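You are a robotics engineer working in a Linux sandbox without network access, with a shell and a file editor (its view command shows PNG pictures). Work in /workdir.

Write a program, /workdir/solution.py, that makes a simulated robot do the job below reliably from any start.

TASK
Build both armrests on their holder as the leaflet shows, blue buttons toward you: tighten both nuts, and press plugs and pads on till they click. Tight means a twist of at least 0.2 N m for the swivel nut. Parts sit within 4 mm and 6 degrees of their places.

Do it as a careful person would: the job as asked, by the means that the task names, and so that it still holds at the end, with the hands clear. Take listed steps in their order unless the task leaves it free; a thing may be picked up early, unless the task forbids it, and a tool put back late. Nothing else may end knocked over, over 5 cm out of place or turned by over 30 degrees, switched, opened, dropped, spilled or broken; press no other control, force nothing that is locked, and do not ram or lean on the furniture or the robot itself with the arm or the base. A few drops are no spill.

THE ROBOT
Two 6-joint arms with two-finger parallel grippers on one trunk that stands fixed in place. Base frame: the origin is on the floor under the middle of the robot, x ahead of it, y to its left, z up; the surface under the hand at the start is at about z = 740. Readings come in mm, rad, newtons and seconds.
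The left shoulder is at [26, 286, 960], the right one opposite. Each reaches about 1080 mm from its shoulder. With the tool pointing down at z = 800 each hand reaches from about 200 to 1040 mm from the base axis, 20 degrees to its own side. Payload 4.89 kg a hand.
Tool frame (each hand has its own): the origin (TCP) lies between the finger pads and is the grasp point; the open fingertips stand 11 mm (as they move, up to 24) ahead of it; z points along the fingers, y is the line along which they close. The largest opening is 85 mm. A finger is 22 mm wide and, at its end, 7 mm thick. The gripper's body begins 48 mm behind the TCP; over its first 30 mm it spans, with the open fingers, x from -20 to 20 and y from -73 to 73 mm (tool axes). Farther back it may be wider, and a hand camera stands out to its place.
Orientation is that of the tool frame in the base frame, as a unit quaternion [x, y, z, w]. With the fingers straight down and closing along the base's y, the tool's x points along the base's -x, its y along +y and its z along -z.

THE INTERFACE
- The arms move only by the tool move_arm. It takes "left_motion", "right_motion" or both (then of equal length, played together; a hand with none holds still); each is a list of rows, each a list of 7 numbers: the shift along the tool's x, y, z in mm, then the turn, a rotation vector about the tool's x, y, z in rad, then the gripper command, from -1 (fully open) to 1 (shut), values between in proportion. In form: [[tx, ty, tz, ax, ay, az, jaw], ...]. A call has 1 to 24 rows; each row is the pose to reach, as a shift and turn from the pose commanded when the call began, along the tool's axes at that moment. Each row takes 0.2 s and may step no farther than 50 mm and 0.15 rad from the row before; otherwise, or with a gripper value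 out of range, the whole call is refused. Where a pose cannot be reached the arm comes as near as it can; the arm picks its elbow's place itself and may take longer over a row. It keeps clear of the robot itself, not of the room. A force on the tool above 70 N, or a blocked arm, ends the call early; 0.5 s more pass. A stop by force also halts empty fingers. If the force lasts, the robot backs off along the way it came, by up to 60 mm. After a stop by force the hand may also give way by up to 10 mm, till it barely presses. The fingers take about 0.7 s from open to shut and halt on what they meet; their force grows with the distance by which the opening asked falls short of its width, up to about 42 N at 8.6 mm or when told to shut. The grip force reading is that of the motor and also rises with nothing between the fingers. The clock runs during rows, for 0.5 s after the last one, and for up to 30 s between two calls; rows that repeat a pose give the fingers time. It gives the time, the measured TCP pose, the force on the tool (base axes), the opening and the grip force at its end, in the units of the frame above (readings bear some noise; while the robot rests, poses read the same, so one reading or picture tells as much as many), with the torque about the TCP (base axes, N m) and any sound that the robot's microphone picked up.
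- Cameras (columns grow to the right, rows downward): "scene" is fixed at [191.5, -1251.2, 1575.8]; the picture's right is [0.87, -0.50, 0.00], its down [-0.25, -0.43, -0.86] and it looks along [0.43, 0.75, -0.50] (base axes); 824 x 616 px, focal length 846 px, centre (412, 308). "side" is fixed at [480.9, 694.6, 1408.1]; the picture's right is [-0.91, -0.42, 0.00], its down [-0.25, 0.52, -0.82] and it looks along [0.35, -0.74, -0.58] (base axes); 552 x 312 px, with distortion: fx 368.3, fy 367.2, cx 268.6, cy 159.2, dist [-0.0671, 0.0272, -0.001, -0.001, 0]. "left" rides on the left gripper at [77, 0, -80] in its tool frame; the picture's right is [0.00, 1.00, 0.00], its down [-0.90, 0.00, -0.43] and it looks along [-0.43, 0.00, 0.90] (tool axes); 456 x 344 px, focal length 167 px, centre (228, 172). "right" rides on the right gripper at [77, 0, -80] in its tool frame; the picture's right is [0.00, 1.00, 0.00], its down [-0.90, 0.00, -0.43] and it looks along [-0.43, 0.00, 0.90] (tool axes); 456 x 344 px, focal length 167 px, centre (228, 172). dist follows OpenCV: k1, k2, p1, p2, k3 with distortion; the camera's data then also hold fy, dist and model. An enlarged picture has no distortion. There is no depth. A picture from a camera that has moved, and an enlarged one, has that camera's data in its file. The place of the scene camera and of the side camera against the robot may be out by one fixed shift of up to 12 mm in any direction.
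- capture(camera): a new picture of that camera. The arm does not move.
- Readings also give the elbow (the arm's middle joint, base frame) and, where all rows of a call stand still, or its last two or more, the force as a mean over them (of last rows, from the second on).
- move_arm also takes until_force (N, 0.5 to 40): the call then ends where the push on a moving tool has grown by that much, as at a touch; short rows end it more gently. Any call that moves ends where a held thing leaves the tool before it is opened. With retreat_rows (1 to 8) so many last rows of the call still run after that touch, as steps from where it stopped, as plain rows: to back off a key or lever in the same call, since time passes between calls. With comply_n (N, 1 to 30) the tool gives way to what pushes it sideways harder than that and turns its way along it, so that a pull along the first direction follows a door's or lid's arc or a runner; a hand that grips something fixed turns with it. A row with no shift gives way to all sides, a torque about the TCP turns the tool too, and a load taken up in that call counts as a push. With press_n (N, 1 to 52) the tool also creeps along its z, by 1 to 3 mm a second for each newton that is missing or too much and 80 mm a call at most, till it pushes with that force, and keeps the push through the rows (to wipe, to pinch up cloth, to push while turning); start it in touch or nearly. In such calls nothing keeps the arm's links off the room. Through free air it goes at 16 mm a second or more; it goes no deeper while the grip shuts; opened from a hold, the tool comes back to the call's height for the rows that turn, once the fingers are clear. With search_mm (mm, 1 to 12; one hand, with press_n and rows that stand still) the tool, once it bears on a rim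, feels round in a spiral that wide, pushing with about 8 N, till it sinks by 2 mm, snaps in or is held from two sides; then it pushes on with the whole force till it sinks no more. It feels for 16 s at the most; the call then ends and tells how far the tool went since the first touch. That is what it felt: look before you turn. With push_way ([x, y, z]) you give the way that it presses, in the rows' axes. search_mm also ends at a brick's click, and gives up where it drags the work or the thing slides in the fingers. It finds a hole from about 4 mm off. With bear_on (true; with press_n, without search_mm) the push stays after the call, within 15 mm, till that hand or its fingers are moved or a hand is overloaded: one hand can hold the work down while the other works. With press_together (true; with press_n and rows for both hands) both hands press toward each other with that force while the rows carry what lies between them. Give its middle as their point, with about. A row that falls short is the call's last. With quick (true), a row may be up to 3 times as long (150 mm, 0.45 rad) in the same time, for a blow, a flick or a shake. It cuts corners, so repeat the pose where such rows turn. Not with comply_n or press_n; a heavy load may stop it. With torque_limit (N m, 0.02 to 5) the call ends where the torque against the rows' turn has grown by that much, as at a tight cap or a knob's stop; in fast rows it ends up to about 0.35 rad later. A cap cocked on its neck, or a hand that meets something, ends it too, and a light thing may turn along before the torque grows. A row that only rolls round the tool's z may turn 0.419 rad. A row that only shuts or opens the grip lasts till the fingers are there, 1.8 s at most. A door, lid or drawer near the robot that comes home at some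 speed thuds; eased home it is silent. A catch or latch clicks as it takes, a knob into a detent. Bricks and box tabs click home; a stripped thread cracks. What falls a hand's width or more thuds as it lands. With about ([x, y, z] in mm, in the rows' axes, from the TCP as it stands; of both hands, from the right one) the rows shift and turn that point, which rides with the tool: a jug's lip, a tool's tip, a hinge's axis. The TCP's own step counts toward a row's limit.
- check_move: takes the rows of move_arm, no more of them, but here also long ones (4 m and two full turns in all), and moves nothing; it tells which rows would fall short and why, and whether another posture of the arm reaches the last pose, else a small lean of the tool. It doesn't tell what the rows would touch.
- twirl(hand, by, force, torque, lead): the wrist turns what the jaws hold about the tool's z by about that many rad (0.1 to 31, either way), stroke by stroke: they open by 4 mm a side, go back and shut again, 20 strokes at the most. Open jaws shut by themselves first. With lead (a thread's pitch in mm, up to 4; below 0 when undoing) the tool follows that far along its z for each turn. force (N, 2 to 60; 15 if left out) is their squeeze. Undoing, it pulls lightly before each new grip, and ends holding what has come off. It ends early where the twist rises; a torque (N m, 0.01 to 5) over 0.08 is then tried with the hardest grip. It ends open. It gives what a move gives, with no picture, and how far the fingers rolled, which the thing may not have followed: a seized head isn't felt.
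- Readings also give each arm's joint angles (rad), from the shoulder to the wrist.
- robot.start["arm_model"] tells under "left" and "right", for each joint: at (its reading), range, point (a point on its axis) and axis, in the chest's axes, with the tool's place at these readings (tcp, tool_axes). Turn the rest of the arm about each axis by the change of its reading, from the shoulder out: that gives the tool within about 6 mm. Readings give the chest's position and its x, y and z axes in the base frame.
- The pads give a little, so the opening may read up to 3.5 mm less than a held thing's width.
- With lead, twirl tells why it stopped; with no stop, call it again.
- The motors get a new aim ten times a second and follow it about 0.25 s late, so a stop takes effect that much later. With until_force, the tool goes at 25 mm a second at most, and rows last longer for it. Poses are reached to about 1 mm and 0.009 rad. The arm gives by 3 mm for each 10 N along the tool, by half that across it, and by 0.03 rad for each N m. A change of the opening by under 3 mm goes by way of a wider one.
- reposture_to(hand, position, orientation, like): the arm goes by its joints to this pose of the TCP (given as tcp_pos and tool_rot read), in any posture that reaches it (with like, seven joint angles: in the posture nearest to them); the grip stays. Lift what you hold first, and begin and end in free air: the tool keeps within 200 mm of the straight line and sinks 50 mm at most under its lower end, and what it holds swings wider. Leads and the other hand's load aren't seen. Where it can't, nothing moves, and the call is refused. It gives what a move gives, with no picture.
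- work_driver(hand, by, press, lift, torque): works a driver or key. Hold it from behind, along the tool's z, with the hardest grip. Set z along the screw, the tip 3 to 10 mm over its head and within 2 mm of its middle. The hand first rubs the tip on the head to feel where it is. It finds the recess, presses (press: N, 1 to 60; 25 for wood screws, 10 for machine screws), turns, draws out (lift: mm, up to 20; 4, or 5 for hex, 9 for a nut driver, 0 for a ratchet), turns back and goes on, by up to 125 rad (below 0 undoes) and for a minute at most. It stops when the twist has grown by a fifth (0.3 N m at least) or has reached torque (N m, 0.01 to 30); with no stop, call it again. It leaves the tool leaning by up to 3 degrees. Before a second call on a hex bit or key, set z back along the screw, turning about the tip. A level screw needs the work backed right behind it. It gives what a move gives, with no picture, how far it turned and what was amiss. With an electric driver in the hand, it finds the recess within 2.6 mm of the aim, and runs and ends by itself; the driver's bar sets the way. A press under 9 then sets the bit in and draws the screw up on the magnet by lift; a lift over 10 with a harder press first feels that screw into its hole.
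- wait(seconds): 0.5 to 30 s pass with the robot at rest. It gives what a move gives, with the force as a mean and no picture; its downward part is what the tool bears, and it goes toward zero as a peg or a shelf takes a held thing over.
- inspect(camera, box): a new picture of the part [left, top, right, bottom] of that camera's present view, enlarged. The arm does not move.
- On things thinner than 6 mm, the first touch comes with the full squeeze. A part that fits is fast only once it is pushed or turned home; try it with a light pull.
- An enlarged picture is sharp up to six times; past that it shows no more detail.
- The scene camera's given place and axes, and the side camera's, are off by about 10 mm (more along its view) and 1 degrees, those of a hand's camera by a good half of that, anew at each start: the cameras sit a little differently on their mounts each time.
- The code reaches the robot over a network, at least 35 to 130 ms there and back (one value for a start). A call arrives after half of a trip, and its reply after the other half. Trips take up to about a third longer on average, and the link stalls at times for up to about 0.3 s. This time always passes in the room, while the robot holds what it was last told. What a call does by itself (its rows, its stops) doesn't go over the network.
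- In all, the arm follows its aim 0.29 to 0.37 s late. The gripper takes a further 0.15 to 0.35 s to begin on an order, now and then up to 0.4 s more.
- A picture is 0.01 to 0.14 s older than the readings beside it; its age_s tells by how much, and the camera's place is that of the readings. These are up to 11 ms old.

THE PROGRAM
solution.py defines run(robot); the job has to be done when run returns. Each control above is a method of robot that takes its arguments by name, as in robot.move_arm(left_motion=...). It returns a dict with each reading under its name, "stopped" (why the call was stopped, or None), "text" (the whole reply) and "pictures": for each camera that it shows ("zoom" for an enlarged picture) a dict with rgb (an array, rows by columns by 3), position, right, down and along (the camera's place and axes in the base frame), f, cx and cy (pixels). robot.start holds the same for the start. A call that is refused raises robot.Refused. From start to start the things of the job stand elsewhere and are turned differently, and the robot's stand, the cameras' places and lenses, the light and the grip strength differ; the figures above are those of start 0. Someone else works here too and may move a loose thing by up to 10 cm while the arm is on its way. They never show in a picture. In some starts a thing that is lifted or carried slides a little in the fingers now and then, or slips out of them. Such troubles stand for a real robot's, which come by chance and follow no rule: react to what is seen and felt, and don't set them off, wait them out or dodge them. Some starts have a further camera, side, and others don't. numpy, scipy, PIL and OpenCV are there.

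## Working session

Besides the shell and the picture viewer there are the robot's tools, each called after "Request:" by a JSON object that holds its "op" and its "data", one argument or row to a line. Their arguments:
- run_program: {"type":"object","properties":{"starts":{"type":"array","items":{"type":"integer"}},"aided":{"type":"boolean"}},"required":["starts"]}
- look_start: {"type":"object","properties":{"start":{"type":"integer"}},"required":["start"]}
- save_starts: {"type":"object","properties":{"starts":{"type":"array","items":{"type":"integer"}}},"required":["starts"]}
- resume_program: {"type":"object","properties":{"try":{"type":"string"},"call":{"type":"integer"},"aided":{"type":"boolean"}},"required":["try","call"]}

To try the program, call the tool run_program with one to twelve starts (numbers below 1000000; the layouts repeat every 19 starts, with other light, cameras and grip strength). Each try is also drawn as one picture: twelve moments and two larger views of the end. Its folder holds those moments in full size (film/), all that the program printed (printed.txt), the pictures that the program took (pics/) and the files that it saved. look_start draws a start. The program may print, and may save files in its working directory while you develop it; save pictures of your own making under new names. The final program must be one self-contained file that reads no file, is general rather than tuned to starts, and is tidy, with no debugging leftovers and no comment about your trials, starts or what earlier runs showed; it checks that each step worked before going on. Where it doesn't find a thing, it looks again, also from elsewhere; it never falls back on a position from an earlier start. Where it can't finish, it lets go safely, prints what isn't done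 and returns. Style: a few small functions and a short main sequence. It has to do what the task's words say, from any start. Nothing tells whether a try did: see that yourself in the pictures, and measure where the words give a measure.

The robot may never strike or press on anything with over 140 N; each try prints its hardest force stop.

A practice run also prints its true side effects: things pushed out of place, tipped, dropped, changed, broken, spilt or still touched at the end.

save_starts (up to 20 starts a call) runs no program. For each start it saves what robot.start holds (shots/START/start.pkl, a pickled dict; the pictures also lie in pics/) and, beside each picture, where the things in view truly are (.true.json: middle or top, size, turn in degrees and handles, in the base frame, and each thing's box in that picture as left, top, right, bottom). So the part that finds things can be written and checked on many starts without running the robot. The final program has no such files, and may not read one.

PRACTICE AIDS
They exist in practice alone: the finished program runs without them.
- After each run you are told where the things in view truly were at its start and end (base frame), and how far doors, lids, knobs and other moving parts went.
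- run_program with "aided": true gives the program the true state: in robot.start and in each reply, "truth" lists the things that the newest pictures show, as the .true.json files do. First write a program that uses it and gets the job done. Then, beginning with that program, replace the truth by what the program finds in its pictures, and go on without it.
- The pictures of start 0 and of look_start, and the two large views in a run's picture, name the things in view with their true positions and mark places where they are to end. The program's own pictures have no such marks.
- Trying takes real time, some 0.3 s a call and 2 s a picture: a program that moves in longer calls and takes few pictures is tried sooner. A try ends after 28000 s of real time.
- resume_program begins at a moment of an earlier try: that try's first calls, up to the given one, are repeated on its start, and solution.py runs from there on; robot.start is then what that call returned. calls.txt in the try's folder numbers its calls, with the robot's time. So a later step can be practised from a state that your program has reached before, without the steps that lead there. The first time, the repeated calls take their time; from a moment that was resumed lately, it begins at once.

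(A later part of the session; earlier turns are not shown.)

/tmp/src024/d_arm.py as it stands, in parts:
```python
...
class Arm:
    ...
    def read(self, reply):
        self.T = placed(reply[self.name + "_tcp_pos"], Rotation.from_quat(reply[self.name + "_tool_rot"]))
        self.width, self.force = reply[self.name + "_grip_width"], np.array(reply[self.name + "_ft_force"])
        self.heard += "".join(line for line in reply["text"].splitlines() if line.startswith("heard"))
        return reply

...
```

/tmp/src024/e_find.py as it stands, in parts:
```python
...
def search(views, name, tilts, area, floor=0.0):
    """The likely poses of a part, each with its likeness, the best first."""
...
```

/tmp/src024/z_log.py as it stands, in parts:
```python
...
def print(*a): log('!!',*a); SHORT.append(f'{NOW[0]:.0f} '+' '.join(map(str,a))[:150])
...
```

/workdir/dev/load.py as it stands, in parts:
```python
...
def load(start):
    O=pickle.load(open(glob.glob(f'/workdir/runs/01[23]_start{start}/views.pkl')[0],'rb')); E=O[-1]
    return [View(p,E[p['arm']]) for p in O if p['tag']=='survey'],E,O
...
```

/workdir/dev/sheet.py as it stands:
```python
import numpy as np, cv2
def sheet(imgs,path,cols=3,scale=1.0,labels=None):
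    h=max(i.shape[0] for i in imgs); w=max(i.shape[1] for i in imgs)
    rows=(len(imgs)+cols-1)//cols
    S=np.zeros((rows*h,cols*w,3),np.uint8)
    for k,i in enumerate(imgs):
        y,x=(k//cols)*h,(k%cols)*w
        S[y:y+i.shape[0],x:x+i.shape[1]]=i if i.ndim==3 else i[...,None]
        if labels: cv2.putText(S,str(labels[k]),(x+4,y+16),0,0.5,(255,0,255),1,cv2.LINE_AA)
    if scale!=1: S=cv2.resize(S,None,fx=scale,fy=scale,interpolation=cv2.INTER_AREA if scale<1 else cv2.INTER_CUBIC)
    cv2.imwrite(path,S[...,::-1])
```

View /workdir/runs/024_start303/film.png

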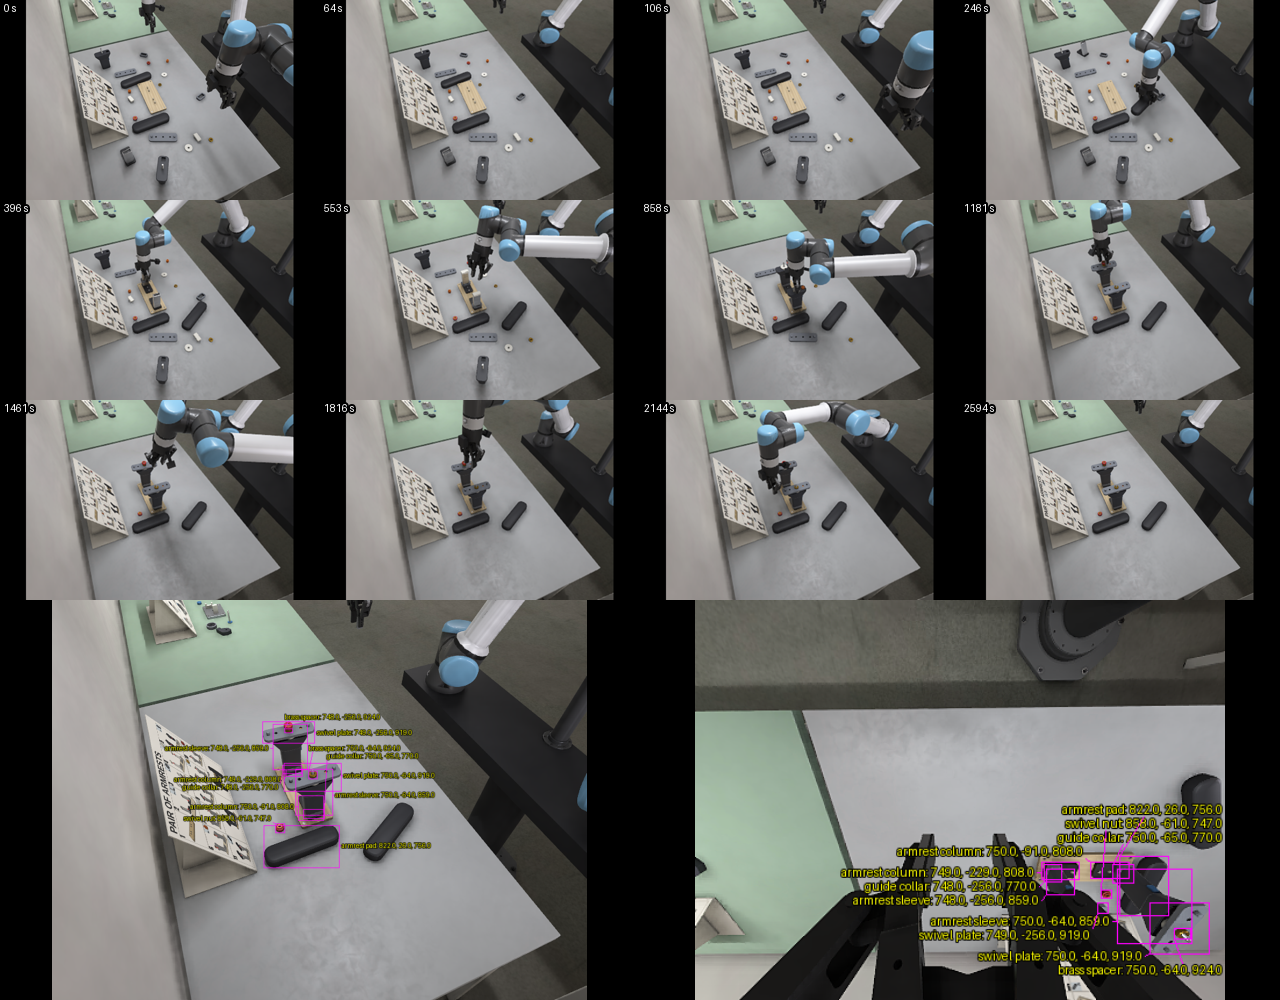

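View /workdir/runs/024_start304/film.png

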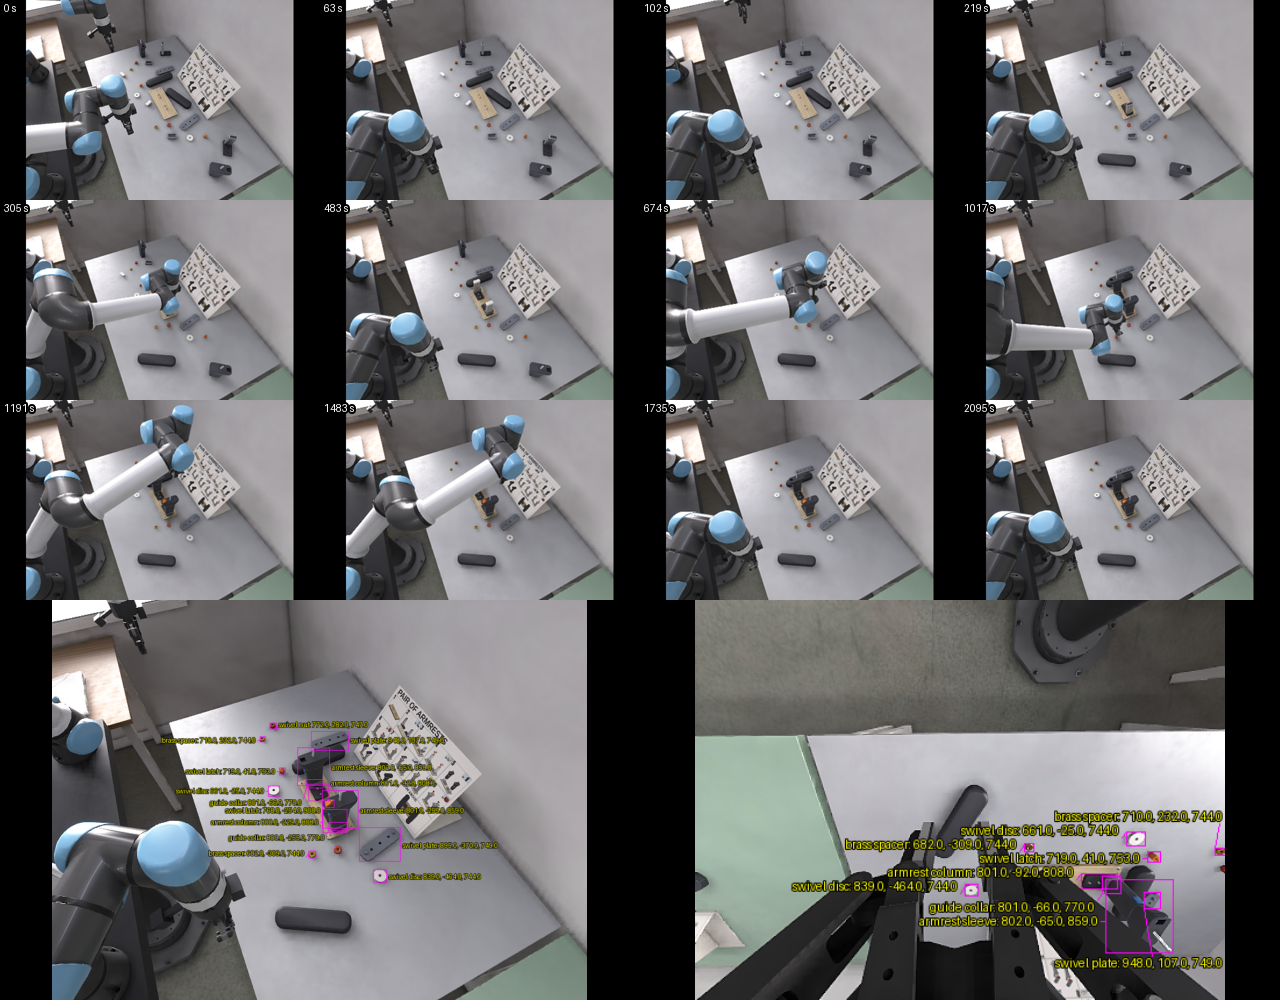

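```bash
cd /workdir; cat dev/load.py | head -40; cat dev/ex1.py | head -30; cat runs/024_start304/pics/902_zoom.json; echo; awk '{printf "%s:%s:%s ", $1,$2,substr($4,1,1)}' runs/024_start304/calls.txt | fold -w 3000 | sed -n 2,3p | cut -c1-3000; ls runs/024_start304/pics | grep png | sed 's/_zoom.png//' | tr '\n' ' '
```

```text
import sys,pickle,time,glob,json; sys.path.insert(0,'/workdir/dev')
import os
exec(''.join(open('/workdir/src/'+f).read() for f in ('a_geo.py','b_parts.py','c_view.py','d_arm.py','e_find.py','f_plan.py','g_bench.py','h_job.py') if os.path.exists('/workdir/src/'+f)))
from sheet import sheet
np.set_printoptions(precision=1,suppress=True,linewidth=170)
def load(start):
    O=pickle.load(open(glob.glob(f'/workdir/runs/01[23]_start{start}/views.pkl')[0],'rb')); E=O[-1]
    return [View(p,E[p['arm']]) for p in O if p['tag']=='survey'],E,O
def truth(start):
    out=[]
    for t in json.load(open(f'/workdir/shots/{start%19}/pics/000_scene.true.json'))['things']:
        n=t['name'].split()[-1]
        out.append((n,pose(*t['centre'][:2],TABLE,t['yaw']-90)@pose(0,26.6) if n=='column' else pose(*t['centre'][:2],TABLE,t['yaw']+90)))
    return out
def draw(view, name, T, scale=1, colour=(0,255,0), im=None):
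    shape=SHAPES[name]
    if im is None: im = cv2.resize(view.rgb, None, fx=scale, fy=scale, interpolation=cv2.INTER_CUBIC)
    uv=view.project(shape.points[shape.visible((inv(T)@view.T)[:3,3])],T)
    for u in (uv[view.holds(uv)] + 0.5) * scale - 0.5:
        cv2.circle(im, (int(u[0] * 16), int(u[1] * 16)), 6, colour, -1, cv2.LINE_AA, 4)
    return im
def six(T): return np.r_[T[:3,3],Rotation.from_matrix(T[:3,:3]).as_euler('ZYX',degrees=True)]
exec(open('/workdir/dev/load.py').read())
import re,warnings; warnings.simplefilter('ignore')
_O={}
def views_of(run,idx):
    if run not in _O: _O.clear(); _O[run]=pickle.load(open(f'/workdir/runs/{run}/views.pkl','rb'))
    return [View(p,p['mount']) for p in (_O[run][i] for i in idx)]
def bench_of(run,name):
    lay=int(run.split('start')[1])%19
    things=[Thing(n,T) for n,T in pickle.load(open(f'/workdir/dev/found{lay}.pkl','rb'))]
    L=[l for l in open(f'/workdir/runs/{run}/log.txt') if ' cal ' in l][-1]
    things[0].T=pose(*np.array(L.split('[')[1].split(']')[0].split(),float))
    b=Bench.__new__(Bench); b.fixed={t.name:t for t in things[:2]}; b.loose=[]; b.built={}; b.vetted=set(); b.failures=Counter(); b.arms={1:0,-1:0}; b.touched=True
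    return b
def replay(run,i,name,point):
    global look
    look=lambda *a,**k: views_of(run,range(i,i+3))
    b=bench_of(run,name); examine(b,name,np.array(point,float)); return b.loose
if __name__=='__main__':
    _l=likeness
    for run,i,name,point in (('020_start9',60,'column',(475,-527,763)),('020_start18',31,'pad',(534,169,755)),('020_start18',39,'pad',(478,129,756))):
        rec=[]
        def likeness(view,name,T):
            r=_l(view,name,T); _,_,_,l,s=view.match(SHAPES[name],T,1.5); rec.append((T,r,l@s/l.sum(),l@s,colour(view,name,T))); return r
        print(run,[six(t.T) for t in replay(run,i,name,point)])
        R=[rec[k:k+3] for k in range(0,len(rec),3)]; R.sort(key=lambda g:-sum(x[2] for x in g)); seen=[]
        for g in R:
            if any(norm(g[0][0]-T)<1 for T in seen): continue
            seen.append(g[0][0])
            if len(seen)<7: print('  ',six(g[0][0]),[round(float(x[1]),2) for x in g],[round(float(x[2]),2) for x in g],round(sum(x[3] for x in g)),[x[4].round(2).tolist() for x in g][0])
{"position": [837.7, 138.0, 1129.1], "right": [0.9843, -0.1768, -0.0012], "down": [-0.1123, -0.6308, 0.7678], "along": [-0.1365, -0.7556, -0.6406], "f": 351.4, "cx": 227.6, "cy": 281.3, "age_s": 0.099}
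.7:m 265:609.6:m 266:611.1:m 267:611.2:i 268:612.5:m 269:613.9:m 270:614.8:m 271:615.7:m 272:616.6:m 273:617.5:m 274:620.4:m 275:621.3:m 276:623.1:m 277:625.2:m 278:628.4:m 279:628.4:i 280:633.2:m 281:633.3:i 282:636.5:m 283:636.6:i 284:640.2:m 285:640.3:i 286:645.1:m 287:647.1:m 288:647.1:i 289:651.3:m 290:651.4:i 291:654.8:m 292:654.8:i 293:659.6:m 294:660.9:m 295:661.0:i 296:673.6:m 297:674.5:m 298:674.6:i 299:679.4:m 300:679.5:i 301:682.8:m 302:682.9:i 303:686.5:m 304:686.5:i 305:691.4:m 306:693.3:m 307:693.4:i 308:697.6:m 309:697.7:i 310:701.1:m 311:701.1:i 312:706.0:m 313:707.3:m 314:707.4:i 315:718.2:m 316:718.2:i 317:719.9:m 318:719.9:i 319:722.3:m 320:722.4:i 321:725.8:m 322:725.9:i 323:734.9:m 324:735.0:i 325:738.6:m 326:738.7:i 327:742.1:m 328:742.2:i 329:745.5:m 330:745.6:i 331:751.3:m 332:751.4:i 333:755.0:m 334:755.1:i 335:759.9:m 336:761.2:m 337:761.3:i 338:775.1:m 339:775.2:i 340:778.8:m 341:778.9:i 342:783.6:m 343:785.0:m 344:785.0:i 345:794.4:m 346:794.5:i 347:798.0:m 348:798.1:i 349:802.9:m 350:804.2:m 351:804.3:i 352:816.6:m 353:816.7:i 354:820.3:m 355:820.4:i 356:825.2:m 357:826.5:m 358:826.6:i 359:831.1:m 360:831.2:i 361:834.6:m 362:834.7:i 363:839.5:m 364:840.8:m 365:840.9:i 366:860.9:m 367:861.0:i 368:864.5:m 369:864.6:i 370:869.4:m 371:870.8:m 372:870.8:i 373:896.4:m 374:896.4:i 375:899.8:m 376:899.9:i 377:904.7:m 378:906.0:m 379:906.1:i 380:910.7:m 381:910.7:i 382:914.2:m 383:914.3:i 384:919.1:m 385:920.4:m 386:920.5:i 387:932.8:m 388:932.8:i 389:936.4:m 390:936.5:i 391:941.4:m 392:942.7:m 393:942.7:i 394:951.2:m 395:951.3:i 396:954.7:m 397:954.7:i 398:959.5:m 399:960.9:m 400:960.9:i 401:974.9:m 402:975.0:i 403:977.8:m 404:981.1:m 405:982.7:m 406:987.7:m 407:989.2:m 408:989.3:i 409:991.1:m 410:993.2:m 411:994.5:m 412:996.4:m 413:999.2:m 414:999.2:i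 415:1002.9:m 416:1002.9:i 417:1007.8:m 418:1009.1:m 419:1009.2:i 420:1016.5:m 421:1016.6:i 422:1019.4:m 423:1022.7:m 424:1024.0:m 425:1029.0:m 426:1030.5:m 427:1030.5:i 428:1031.8:m 429:1033.2:m 430:1034.1:m 431:1037.0:m 432:1037.9:m 433:1039.7:m 434:1041.8:m 435:1045.0:m 436:1045.0:i 437:1049.8:m 438:1049.9:i 439:1053.2:m 440:1053.2:i 441:1056.8:m 442:1056.9:i 443:1061.8:m 444:1063.7:m 445:1063.7:i 446:1067.9:m 447:1068.0:i 448:1071.4:m 449:1071.5:i 450:1076.3:m 451:1077.6:m 452:1077.6:i 453:1088.9:m 454:1089.0:i 455:1090.6:m 456:1090.6:i 457:1093.1:m 458:1093.1:i 459:1096.6:m 460:1096.6:i 461:1101.3:m 462:1101.3:i 463:1104.1:m 464:1107.4:m 465:1108.9:m 466:1113.9:m 467:1115.3:m 468:1115.3:i 469:1117.1:m 470:1119.0:m 471:1120.3:m 472:1122.2:m 473:1125.0:m 474:1125.1:i 475:1128.7:m 476:1128.7:i 477:1133.6:m 478:1134.9:m 479:1135.0:i 480:1141.8:m 481:1141.9:i 482:1144.7:m 483:1148.0:m 484:1149.3:m 485:1154.2:m 486:1155.1:m 487:1155.2:i 488:1156.7:m 489:1158.1:m 490:1160.6:m 491:1161.5:m 492:1163.2:m 493:1165.3:m 494:1168.5:m 495:1168.5:i 496:1173.4:m 497:1173.5:i 498:1176.7:m 499:1176.8:i 500:1180.4:m 501:1180.4:i 502:1185.3:m 503:1187.2:m 504:1187.2:i 505:1191.4:m 506:1191.4:i
 507:1194.9:m 508:1194.9:i 509:1199.8:m 510:1201.0:m 511:1201.1:i 512:1213.4:m 513:1214.3:m 514:1214.3:i 515:1219.2:m 516:1219.2:i 517:1222.5:m 518:1222.5:i 519:1226.2:m 520:1226.2:i 521:1231.0:m 522:1233.0:m 523:1233.0:i 524:1237.1:m 525:1237.2:i 526:1240.5:m 527:1240.6:i 528:1245.4:m 529:1246.8:m 530:1246.8:i 531:1258.2:m 532:1258.3:i 533:1259.9:m 534:1260.0:i 535:1262.4:m 536:1262.5:i 537:1265.9:m 538:1266.0:i 539:1274.4:m 540:1274.4:i 541:1278.0:m 542:1278.1:i 543:1281.5:m 544:1281.5:i 545:1285.0:m 546:1285.0:i 547:1291.2:m 548:1291.3:i 549:1294.9:m 550:1295.0:i 551:1299.8:m 552:1301.1:m 553:1301.2:i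 554:1313.0:m 555:1313.1:i 556:1316.7:m 557:1316.8:i 558:1321.6:m 559:1322.9:m 560:1323.0:i 561:1333.2:m 562:1333.3:i 563:1336.9:m 564:1337.0:i 565:1341.8:m 566:1343.1:m 567:1343.2:i 568:1356.0:m 569:1356.1:i 570:1359.7:m 571:1359.8:i 572:1364.6:m 573:1365.9:m 574:1366.0:i 575:1370.5:m 576:1370.6:i 577:1374.0:m 578:1374.1:i 579:1378.9:m 580:1380.2:m 581:1380.3:i 582:1400.2:m 583:1400.3:i 584:1403.9:m 585:1404.0:i 586:1408.8:m 587:1410.1:m 588:1410.2:i 589:1421.8:m 590:1421.9:i 591:1425.3:m 592:1425.4:i 593:1430.2:m 594:1431.5:m 595:1431.5:i 596:1435.8:m 597:1435.9:i 598:1439.5:m 599:1439.6:i 600:1444.4:m 601:1445.7:m 602:1445.8:i 603:1460.1:m 604:1460.2:i 605:1463.6:m 606:1463.6:i 607:1468.5:m 608:1469.8:m 609:1469.8:i 610:1482.8:m 611:1482.9:i 612:1486.3:m 613:1486.4:i 614:1491.2:m 615:1492.5:m 616:1492.6:i 617:1504.3:m 618:1504.4:i 619:1507.8:m 620:1507.9:i 621:1512.7:m 622:1514.0:m 623:1514.1:i 624:1525.6:m 625:1530.4:m 626:1531.3:m 627:1531.4:i 628:1535.0:m 629:1535.0:i 630:1538.4:m 631:1538.5:i 632:1541.9:m 633:1542.0:i 634:1555.8:m 635:1558.7:m 636:1558.8:i 637:1561.1:m 638:1561.2:i 639:1563.2:m 640:1563.3:i 641:1565.9:m 642:1566.0:i 643:1567.8:m 644:1567.8:i 645:1570.2:m 646:1570.3:i 647:1573.3:m 648:1573.3:i 649:1575.7:m 650:1575.8:i 651:1577.8:m 652:1577.9:i 653:1582.5:m 654:1587.3:m 655:1587.3:i 656:1589.2:m 657:1589.2:i 658:1591.7:m 659:1591.7:i 660:1594.7:m 661:1594.8:i 662:1597.2:m 663:1597.3:i 664:1599.3:m 665:1599.4:i 666:1617.3:m 667:1621.7:m 668:1621.7:i 669:1625.2:m 670:1625.2:i 671:1630.1:m 672:1631.4:m 673:1631.4:i 674:1648.2:m 675:1648.2:i 676:1651.8:m 677:1651.9:i 678:1656.8:m 679:1658.5:m 680:1658.5:i 681:1675.6:m 682:1675.7:i 683:1677.9:m 684:1677.9:i 685:1679.9:m 686:1680.0:i 687:1682.4:m 688:1682.5:i 689:1684.3:m 690:1684.3:i 691:1686.3:m 692:1686.4:i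 693:1689.0:m 694:1689.1:i 695:1690.9:m 696:1690.9:i 697:1692.9:m 698:1693.0:i 699:1697.8:m 700:1698.7:m 701:1703.3:m 702:1703.4:i 703:1705.4:m 704:1705.5:i 705:1707.7:m 706:1707.7:i 707:1710.6:m 708:1710.7:i 709:1712.9:m 710:1713.0:i 711:1715.0:m 712:1715.0:i 713:1735.2:m 714:1738.2:m 715:1738.2:i 716:1740.8:m 717:1740.9:i 718:1743.1:m 719:1743.2:i 720:1745.6:m 721:1745.7:i 722:1747.7:m 723:1747.7:i 724:1750.3:m 725:1750.4:i 726:1753.2:m 727:1753.2:i 728:1755.8:m 729:1755.9:i 730:1757.7:m 731:1757.8:i 732:1760.2:m 733:1760.2:i 734:1762.2:m 735:1762.3:i 736:1764.7:m 737:1764.
000_left.png 000_right.png 000_scene.png 000_side.png 004 006 009 011 014 016 022 024 027 029 032 037 040 042 044 047 049 052 054 056 060 063 065 068 070 072 076 084 092 100 109 111 115 122 134 137 143 149 161 163 168 175 196 198 203 208 219 221 225 231 242 244 249 255 269 271 276 282 293 295 300 307 319 321 324 326 329 331 333 336 340 342 344 346 349 351 353 356 359 361 363 365 367 369 371 373 375 377 381 383 385 388 390 392 396 398 400 403 405 407 410 413 415 418 420 422 425 428 430 433 435 437 440 442 444 448 450 456 462 464 467 470 476 485 487 489 491 494 496 499 502 504 506 508 510 512 518 524 527 530 532 538 546 548 550 552 555 558 560 563 566 568 570 572 575 577 579 582 585 587 589 591 593 595 597 599 601 603 606 608 610 613 616 618 621 623 625 628 630 632 635 637 640 643 645 647 650 652 654 657 659 661 664 667 669 672 674 676 679 683 685 687 689 692 695 697 699 701 703 705 707 709 712 714 716 718 720 722 725 727 730 733 735 738 740 742 744 746 748 750 752 754 756 760 762 764 766 768 770 774 776 778 780 782 784 786 788 790 792 794 796 799 801 803 806 808 810 812 814 816 820 822 824 827 829 831 834 836 838 841 843 845 848 850 852 856 858 860 863 865 867 870 872 874 877 879 881 884 887 889 892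 896 898 900 902 
```

```bash
cd /workdir; cat > dev/p.py <<'EOF'
# usage: p.py RUN a:b ... (call numbers) [-cN]
import sys,glob,json,cv2,numpy as np
sys.path.insert(0,'/workdir/dev')
from sheet import sheet
def index(run):
    calls=[l.split() for l in open(f'/workdir/runs/{run}/calls.txt')]
    ins=[(int(c[0]),float(c[1])) for c in calls if c[3]=='inspect']
    fs=sorted(glob.glob(f'/workdir/runs/{run}/pics/*_zoom.png'),key=lambda f:int(f.split('/')[-1].split('_')[0]))
    assert len(ins)==len(fs),(len(ins),len(fs))
    return {c:(t,f) for (c,t),f in zip(ins,fs)}
def picture(f):
    p=json.load(open(f[:-3]+'json')); p['rgb']=cv2.imread(f)[...,::-1].copy(); return p
if __name__=='__main__':
    I=index(sys.argv[1]); ims=[];lab=[]
    for a in sys.argv[2:]:
        if a.startswith('-'): continue
        lo,hi=(map(int,a.split(':')) if ':' in a else (int(a),int(a)))
        for c in I:
            if lo<=c<=hi: ims.append(picture(I[c][1])['rgb']); lab.append(f'{c} {I[c][0]:.0f}')
    cols=next((int(a[2:]) for a in sys.argv if a.startswith('-c')),3)
    sheet(ims,'/workdir/pics/a.png',cols,1,lab)
EOF
python dev/p.py 024_start304 258:295
```

```text
(no output)
```

View /workdir/pics/a.png

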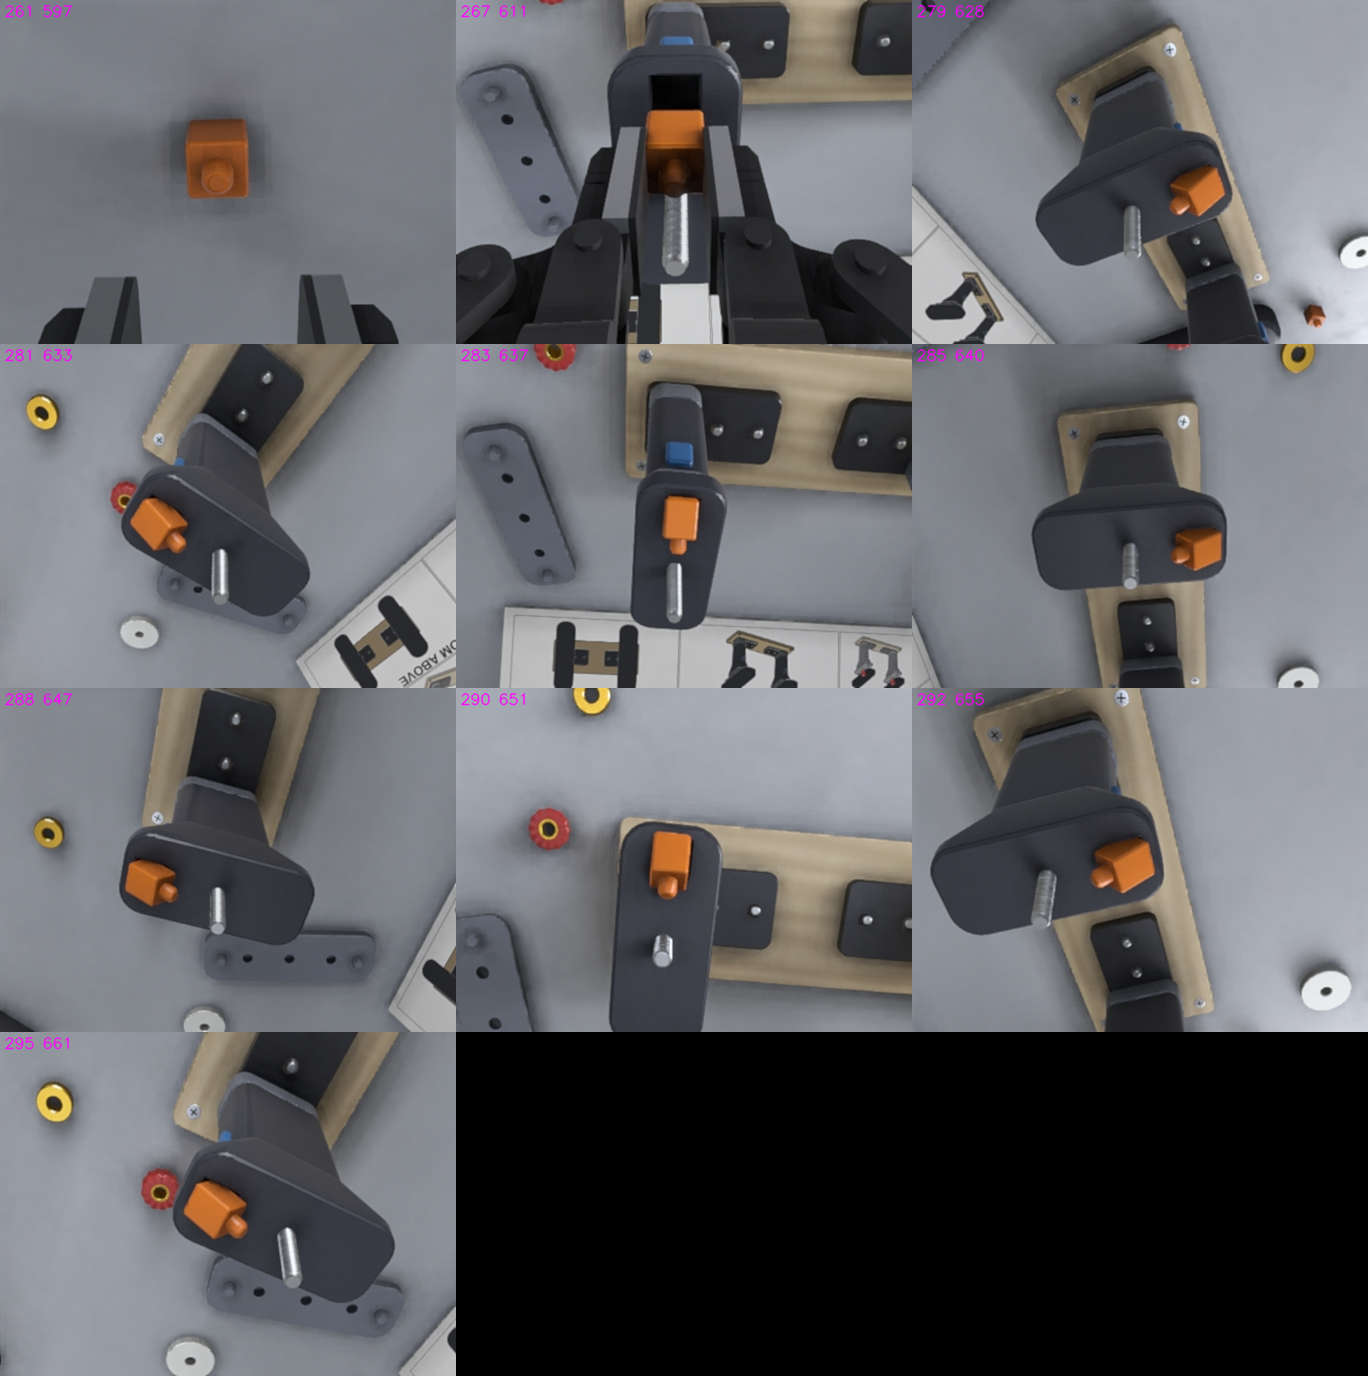

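```bash
cd /workdir; cat > dev/ent.py <<'EOF'
import sys,glob,re
name=sys.argv[1]
for d in sorted(sum((glob.glob(f'/workdir/runs/{r}_*') for r in sys.argv[2:]),[])):
    on=False
    try: L=open(d+'/log.txt').read().split('\n')
    except: continue
    for l in L:
        if ' put_on ' in l:
            on=f'put_on {name}' in l
            if on: print('\n'+d[-12:],re.search(r'arm\S+ cost \S+ w\S+ L\S+',l)[0],end=' | ')
        elif ' restage ' in l or ' == ' in l: on=False
        elif on and ' held ' in l: print('H',re.sub(r'\s+',' ',l[l.index('['):]),end=' ')
        elif on and ' enter ' in l: print('E',re.sub(r'\s+',' ',l.split('enter ')[1]).replace('True','T').replace('False','FALSE').replace(' at ','').split(' F [')[0].rsplit(' ',3)[0],'F',re.sub(r'\s+',' ',l[l.rindex('['):]),end=' ')
        elif on and '!!' in l: print(l.split('!!')[1],end=' ')
EOF
python dev/ent.py latch 021 022 023 | cut -c1-330; python dev/p.py 024_start304 408 414 416 419 427 436 438 468 474 476 479 487 495 497 499
```

```text
021_start116 arm-1 cost 11 w16 L0/0 | H [-0.7 0. 2.4 0.6 -0.3 2.5] E T [0. 0.][-0.2 -0.5 0.7 -0. F [ 1. -0.2 0.4] 
021_start116 arm1 cost 11 w16 L0/0 | H [ 0.3 -0. 0. -0. -0. -0. ] E FALSE [0. 0.][ 1.2 -0.6 13.2 F [ 0.4 0.4 -0.1] E T [0. 0.][-0.4 -0.1 0.6 F [ 0.2 -0.4 0.3] 
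021_start119 arm1 cost 17 w16 L10/10 | H [ 0.2 0. -0. 0.2 -0. -0. ] E T [0. 0.][ 0.5 -0. 2.5 0. F [ 0.6 -0.1 0.1] 
021_start119 arm1 cost 24 w16 L10/10 | H [-5.1 -0. 4.8 -0.1 5.7 1.4] E T [0. 0.][-0.4 -0.2 0.7 0.4 F [0.1 0.7 0. ] 
021_start122 arm-1 cost 11 w16 L0/0 | H [ 0.3 0. 0.1 -0. -0.1 0. ] E T [0. 0.][-0.4 -0.4 1.1 -0.1 F [-0.1 0. -0.3] 
021_start122 arm1 cost 11 w16 L0/0 | H [ 0.1 0. 0. -0.2 -0. 0. ] E T [0. 0.][-0.2 -0.7 1.5 F [-0.1 0. 1.1] 
021_start123 arm-1 cost 11 w16 L0/0 | H [-1.6 0. 2.7 -0.5 0.3 -0.7] E T [0. 0.][ 0.2 0.4 1.4 0.1 F [ 0.5 -0.1 0.4] 
021_start123 arm-1 cost 11 w16 L0/0 | H [ 0.3 0. 0.1 -0.1 -0.1 -0. ] E T [0. 0.][ 0.5 -0.5 1.2 F [-0.7 -0.7 0.4] 
021_start125 arm-1 cost 11 w16 L0/0 | H [-0.6 -0. 1.8 -0.4 0.1 -0.3] E T [0. 0.][ 0.4 0.1 0.7 F [-0.5 -0.2 0.2] 
021_start125 arm1 cost 11 w16 L0/0 | H [ 0.1 0. 0. -0.1 -0. 0. ] E T [0. 0.][-0.2 0.6 1.3 F [ 0.5 0.1 -0.9] 
021_start127 arm-1 cost 14 w16 L0/0 | H [ 0.2 0. 0.1 -0. -0.1 0. ] E T [0. 0.][-0.4 0.5 0.6 F [0. 0.4 0.1] 
021_start127 arm1 cost 11 w16 L0/0 |  Looking again: the latch is not in the fingers.  Stopped: a latch is not to be found. Not done: left latch, right disc, left disc, right plate, left plate, right spacer, left spacer, right nut, left nut, right pad, left pad 
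021_start128 arm-1 cost 11 w16 L0/0 | H [ 0.1 0. 0.1 -0. -0.1 0. ] E T [0. 0.][-0. -0.3 0.7 0. F [0.2 0.2 0.4] 
021_start128 arm1 cost 16 w16 L0/0 | H [-3.4 0. 2.2 0.3 5.6 -4.8] E T [0. 0.][ 0.9 0.9 1.1 F [0.3 0.1 0. ] 
021_start129 arm-1 cost 11 w16 L0/0 | H [ 0.6 0. 0.1 -0.1 -0. 0. ] E FALSE [0. 0.][ 1.4 0.6 12.2 F [-0.6 -0.1 -0.8] E T [0. 0.][-0.4 0.5 1. F [ 0.3 0.1 -0.2] 
021_start129 arm1 cost 11 w16 L0/0 |  Looking again: the latch is not in the fingers. 
021_start129 arm1 cost 21 w16 L0/0 | H [-0.3 0. 0. -0.1 0. 0. ] E T [0. 0.][-0.3 -0.4 1.9 F [-0.1 -0.1 0.4] 
021_start131 arm1 cost 11 w16 L0/0 | H [ 0.5 0. 0. 0.1 0. -0. ] E T [0. 0.][-0.3 0.4 1.3 F [ 0.1 -0.4 1. ] 
021_start131 arm-1 cost 11 w16 L0/0 | H [ 0.6 -0. 0.1 -0.1 -0.1 0. ] E FALSE [0. 0.][-0.3 -0.2 13.5 F [ 0. -0.7 0.1] E FALSE [0. 0.][ 0.7 0.5 12.1 F [ 0.3 -0.3 -0.8] E FALSE [1.5 0. ][ 1.4 -0.4 13.1 F [-0.8 0.2 -0.4] E T [-1.5 0. ][-2.2 0.6 1. F [ 0.5 0.1 -0.2] 
022_start200 arm1 cost 11 w16 L0/0 | H [-0.1 -0. -0. 0.1 0. -0. ] E T [0. 0.][-0.4 0.3 1.6 F [-0.8 0.1 -0.4] 
022_start200 arm-1 cost 11 w16 L0/0 | H [ 0.9 -0. 0.1 0. -0.1 -0. ] E T [0. 0.][-0.3 0. 0.9 F [-0.5 -0.6 -0.1] 
022_start201 arm-1 cost 11 w16 L0/0 | H [ 0.7 -0. 0.1 0. -0.1 -0. ] E FALSE [0. 0.][ 0.3 0. 12.9 F [-0.2 -0.4 -0.1] E FALSE [0. 0.][ 0. -0.4 13. F [-0.7 -0.6 0.2] E FALSE [1.5 0. ][ 1.5 0.3 12.3 F [-0.5 0.2 -0.5] E T [-1.5 0. ][-1.7 0.2 1.1 F [ 0.8 -0.3 0.4] 
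022_start201 arm1 cost 11 w16 L0/0 | H [ 0. 0. 0.1 -0.1 -0. -0. ] E FALSE [0. 0.][ 0.6 0.4 13.1 0.4 F [ 0.5 -0.4 0.2] E T [0. 0.][-0.6 -0.3 1.5 -0.1 F [ 0.9 -0.1 -0.2] 
022_start202 arm-1 cost 11 w16 L0/0 | H [-0. -0. 1.4 -0.2 -0.6 0.3] E T [0. 0.][-0.4 1.1 1.2 F [0.1 0. 0.2] 
022_start202 arm1 cost 11 w16 L0/0 | H [-0. 0. 0. -0.1 0. 0. ] E T [0. 0.][ 0.7 -0.7 0.6 F [-0.3 0.9 -0.4] 
022_start203 arm-1 cost 14 w16 L0/0 | H [-1.1 -0. 2.3 0.1 0.2 -0.1] E T [0. 0.][ 0.7 1. 1.6 F [0. 0.4 0.2] 
022_start203 arm1 cost 11 w16 L0/0 | H [ 0.7 0. 0.1 -0. -0.1 -0. ] E T [0. 0.][-1.2 -0.5 0.4 F [ 0.4 -0.4 0. ] 
022_start204 arm-1 cost 11 w16 L0/0 | H [ 0.3 0. 0.1 -0.1 -0.1 0. ] E FALSE [0. 0.][-0.4 -0.1 12.5 0.1 F [-0.2 0.7 0.7] E T [0. 0.][-0.2 0.2 0.8 0.1 F [-0.8 0.1 0. ] 
022_start204 arm-1 cost 14 w16 L5/5 | H [-0.6 0. 2. 0. -0.4 -0.7] E T [0. 0.][ 0.2 -0.1 0.6 F [-0.4 0. 0. ] 
022_start205 arm-1 cost 11 w16 L0/0 | H [-0.5 -0. 0.1 -0.1 -0.1 0. ] E T [0. 0.][ 0.2 -0.1 1.2 F [-0.2 0.5 -0.5] 
022_start205 arm1 cost 11 w16 L0/0 | H [ 0.4 0. 0. -0.1 0.1 0. ] E T [0. 0.][0.1 0.4 1.6 F [ 0.1 1.1 -0.1] 
022_start206 arm-1 cost 11 w16 L0/0 | H [-0.9 0. 2.3 0.5 0.6 -0.5] E T [0. 0.][ 1.2 -1.3 5.5 F [-0.2 0.8 0.4] 
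022_start206 arm1 cost 11 w16 L0/0 | H [-0.4 0. -0.1 -0.1 0.1 0. ] E T [0. 0.][ 1.3 0.2 0.3 F [-0.6 -0.6 -0.2] 
022_start208 arm-1 cost 11 w16 L0/0 | H [-1.7 0. 3. 0. 0.9 0.1] E T [0. 0.][-0.9 -0.1 1.8 F [0.8 0. 0.2] 
022_start208 arm-1 cost 16 w16 L5/5 | H [ 1. -0. 0.1 -0.1 -0. 0. ] E FALSE [0. 0.][ 0. 0.2 12.5 F [-0.2 -0.2 -0.4] E FALSE [0. 0.][ 0.4 -0.3 12.9 F [-0.2 -0.3 -0.4] E FALSE [1.5 0. ][ 1.6 0.1 13.1 F [-0.2 0.2 -0.6] E T [-1.5 0. ][-1.4 -0.2 0.8 F [-0.1 -1.2 -0.6] 
022_start209 arm-1 cost 11 w16 L0/0 |  Looking again: the latch is not in the fingers. 
022_start209 arm-1 cost 21 w16 L0/0 | H [ 0. 0. 0. 0.1 -0.1 -0. ] E T [0. 0.][-0.3 0.5 1.2 F [-0.7 -0.7 0.1] 
022_start209 arm1 cost 11 w16 L0/0 | H [ 0.2 0. 0. 0.1 0. -0. ] E T [0. 0.][-0.9 1.1 1.1 0.3 F [ 0.3 -0.8 0.8] 
022_start210 arm-1 cost 11 w16 L0/0 | H [ 0.6 -0. 0.1 -0.1 -0.1 0. ] E FALSE [0. 0.][-0.1 -0.3 12.5 -0.1 F [-0.9 -0.4 -0.1] E T [0. 0.][-0.1 0.6 1. -0.1 F [0.1 0.1 0.4] 
022_start210 arm-1 cost 11 w16 L0/0 | H [ 0.4 -0. 0.1 -0.1 -0. 0.1] E T [0. 0.][-0.4 0.4 0.9 F [ 0.4 0.6 -0.8] 
022_start211 arm-1 cost 11 w16 L0/0 | H [ 0.4 0. 0.1 0. -0. -0. ] E T [0. 0.][-0.1 -0.5 0.3 F [-0.2 -0.7 -0.1] 
022_start211 arm1 cost 11 w16 L0/0 | H [ 0.2 0. -0. 0.1 0. -0. ] E T [0. 0.][ 0.1 -0.3 0.6 F [-0.2 0. 0. ] 
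023_start212 arm-1 cost 11 w16 L0/0 | H [ 0.6 0. 0.1 0.1 -0.1 -0. ] E FALSE [0. 0.][ 0.2 1. 12.9 F [ 0.2 0.2 -0.2] E T [0. 0.][ 0.6 -0.2 1.3 0.3 F [-0.4 -1. 0.4] 
023_start212 arm1 cost 11 w16 L0/0 | H [-0. 0. 0.1 -0. -0. 0. ] E T [0. 0.][-0. -0.1 1.3 F [0.3 2.5 0.1] 
023_start213 arm-1 cost 11 w16 L0/0 | H [ 0.4 0. 0.1 -0. 0. -0. ] E T [0. 0.][ 0.1 0.2 0.6 0.1 F [ 0.6 -0.4 0.2] 
023_start213 arm1 cost 18 w16 L0/0 | H [ 0.6 0. -0. 0.1 0. 0. ] E FALSE [0. 0.][ 1. 1. 12.8 -0.1 F [-0.8 0. 0.4] E T [0. 0.][-0.3 0.9 0.8 F [ 0.1 -1.4 -0.8] 
023_start214 arm1 cost 26 w16 L10/10 | H [-4.8 -0. 4.2 -0.6 4.8 1.8] E T [0. 0.][-0.5 -0.2 0.8 F [-1.4 0.7 1.1] 
023_start214 arm1 cost 11 w16 L0/0 | H [ 0.4 0. 0. -0.1 0.1 0. ] E FALSE [0. 0.][ 0.6 0.3 12.9 F [0.8 0.2 0.6] E T [0. 0.][-0. -0.6 0.9 0.3 F [0.2 0.7 0.2] 
023_start215 arm-1 cost 11 w16 L0/0 | H [ 0.4 0. 0.1 -0.2 -0.1 0. ] E FALSE [0. 0.][ 1.1 -0.9 12.6 F [-0.3 -0.5 -0.2] E FALSE [0. 0.][ 0.4 -0.6 13.2 F [ 0. 0.5 -0.4] E FALSE [1.5 0. ][ 1.1 1.1 13. F [0.6 0.2 0.1] E T [-1.5 0. ][-1.3 0.7 1.3 F [-0.3 0.1 -0.3] 
023_start215 arm1 cost 11 w16 L0/0 | H [ 0.5 -0. 0. -0.1 0. -0. ] E T [0. 0.][-0.1 0.6 0.7 F [ 0.2 -0.8 -0.7] 
023_start216 arm-1 cost 11 w16 L0/0 | H [ 0.4 0. 0.1 -0. -0.1 0. ] E T [0. 0.][-0.6 0.2 1.5 F [ 1.1 -1.2 -0.5] 
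023_start216 arm1 cost 11 w16 L0/0 | H [ 0.6 0. 0. -0.2 -0.1 0. ] E T [0. 0.][ 0.5 0.1 0.9 F [-0.2 0. 0.6] 
023_start217 arm-1 cost 11 w16 L0/0 | H [-1.8 0. 3.1 -0.6 0.7 -0.9] E T [0. 0.][ 0.2 -0.2 1.3 -0. F [-0.5 -0.4 1.5] 
023_start217 arm1 cost 11 w16 L0/0 | H [-0.1 -0. 0. -0.1 0. -0. ] E FALSE [0. 0.][ 0.3 -0.2 12.5 F [0.1 0.1 0. ] E FALSE [0. 0.][-0. 0.5 12.8 F [-0.2 -0.2 -0.5] E FALSE [1.5 0. ][ 1.5 -0.4 12.7 F [ 0.5 0.6 -0.2] E T [-1.5 0. ][-1.6 0.5 0.5 F [-0.2 0.1 0.5] 
023_start218 arm-1 cost 11 w16 L0/0 | H [-0.8 0. 4.3 0. -0.1 0.5] E T [0. 0.][ 0.9 -0.1 2.1 F [-0.7 0.3 0.3] 
023_start218 arm-1 cost 11 w16 L0/0 | H [ 0.6 0. 0. -0.1 -0. 0. ] E FALSE [0. 0.][ 0. 0.2 13.1 -0.4 F [0.2 1. 0.4] E FALSE [0. 0.][-0.6 -0.2 13.2 -0.3 F [ 0.9 0.4 -1.6] E FALSE [1.5 0. ][ 1.4 -0. 13.2 0.2 F [-0.2 0.2 0.6] E T [-1.5 0. ][-2. -0.7 0.5 F [ 1. -0.1 -0.2] 
023_start220 arm-1 cost 11 w16 L0/0 | H [ 0.4 -0. 0.1 -0.1 -0.1 0. ] E FALSE [0. 0.][-0. 0.6 12.9 F [ 0. -0.2 -0.3] E T [0. 0.][-0.3 0.1 1.3 F [-0.3 0.3 0.4] 
023_start220 arm1 cost 11 w16 L0/0 | H [ 808.4 32.4 1008. ] w 0.1 stopped in row 20 (left hand): the held thing left the tool; the commanded pose is now the measured one ['heard: thud']   Looking again: the latch is not in the fingers. 
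023_start220 arm1 cost 21 w16 L0/0 | H [-0.2 0. -0. -0. -0. -0. ] E T [0. 0.][ 0.4 0.3 0.7 F [ 0.7 -0.2 0.2] 
023_start222 arm-1 cost 13 w16 L0/0 | H [ 0.7 0. 0.1 -0.1 -0. 0. ] E FALSE [0. 0.][ 0.1 0.5 13.3 0.1 F [-0.4 0.9 0.1] E FALSE [0. 0.][-0.5 0.4 13. F [ 0.4 -0.7 -0.6] E FALSE [1.5 0. ][ 1.6 -0.3 12.8 F [ 0.1 -0.2 0.3] E T [-1.5 0. ][-2.1 -0. 0.9 -0.2 F [ 0. -0.4 0. ] 
023_start222 arm1 cost 11 w16 L0/0 | H [-0.3 0. 0. -0.2 0. 0. ] E T [0. 0.][-0.3 1. 0.2 0.2 F [0. 0.5 0.7] 
023_start223 arm-1 cost 11 w16 L0/0 | H [-1.5 0. 2.5 -0.5 0.6 -0.4] E T [0. 0.][ 0.1 -0.4 1.4 0.2 F [-0.7 0. -0.2] 
023_start223 arm1 cost 16 w16 L0/0 | H [-0.9 0. 1.2 0.8 0.5 -2.4] E T [0. 0.][ 0.3 0.1 1.1 F [-0.3 0.7 0.6] 
023_start226 arm-1 cost 11 w16 L0/0 | H [ 0.8 0. 0.1 -0. -0.1 0. ] E T [0. 0.][-0.4 0.6 0.7 F [-0.1 -1.1 -0.1] 
023_start226 arm-1 cost 11 w16 L0/0 | H [ 0.4 0. 0.1 -0.1 -0.1 -0. ] E T [0. 0.][-0.6 0.6 0.3 -0.2 F [-1. -0.1 -0.9] 
023_start227 arm-1 cost 11 w16 L0/0 |  Looking again: the latch is not in the fingers. 
023_start227 arm-1 cost 21 w16 L1/0 | H [-0.7 0. -0.1 -0. 0.1 0. ] E T [0. 0.][-0.2 0.2 0.9 F [0.6 0.5 0.3] 
023_start227 arm-1 cost 26 w16 L5/5 | H [ 0.9 0. 0.1 -0. -0. 0. ] E FALSE [0. 0.][ 0. -0.2 12.8 -0. F [ 0.3 -0.4 -0.6] E FALSE [0. 0.][-0.1 -1. 12.3 -0. F [ 0.1 -0.5 -0.7] E FALSE [1.5 0. ][ 1.6 0.5 12.8 -0. F [-0.6 0.2 -0.2] E T [-1.5 0. ][-1.3 -0.6 1.3 F [0.4 3. 0. ] 
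```

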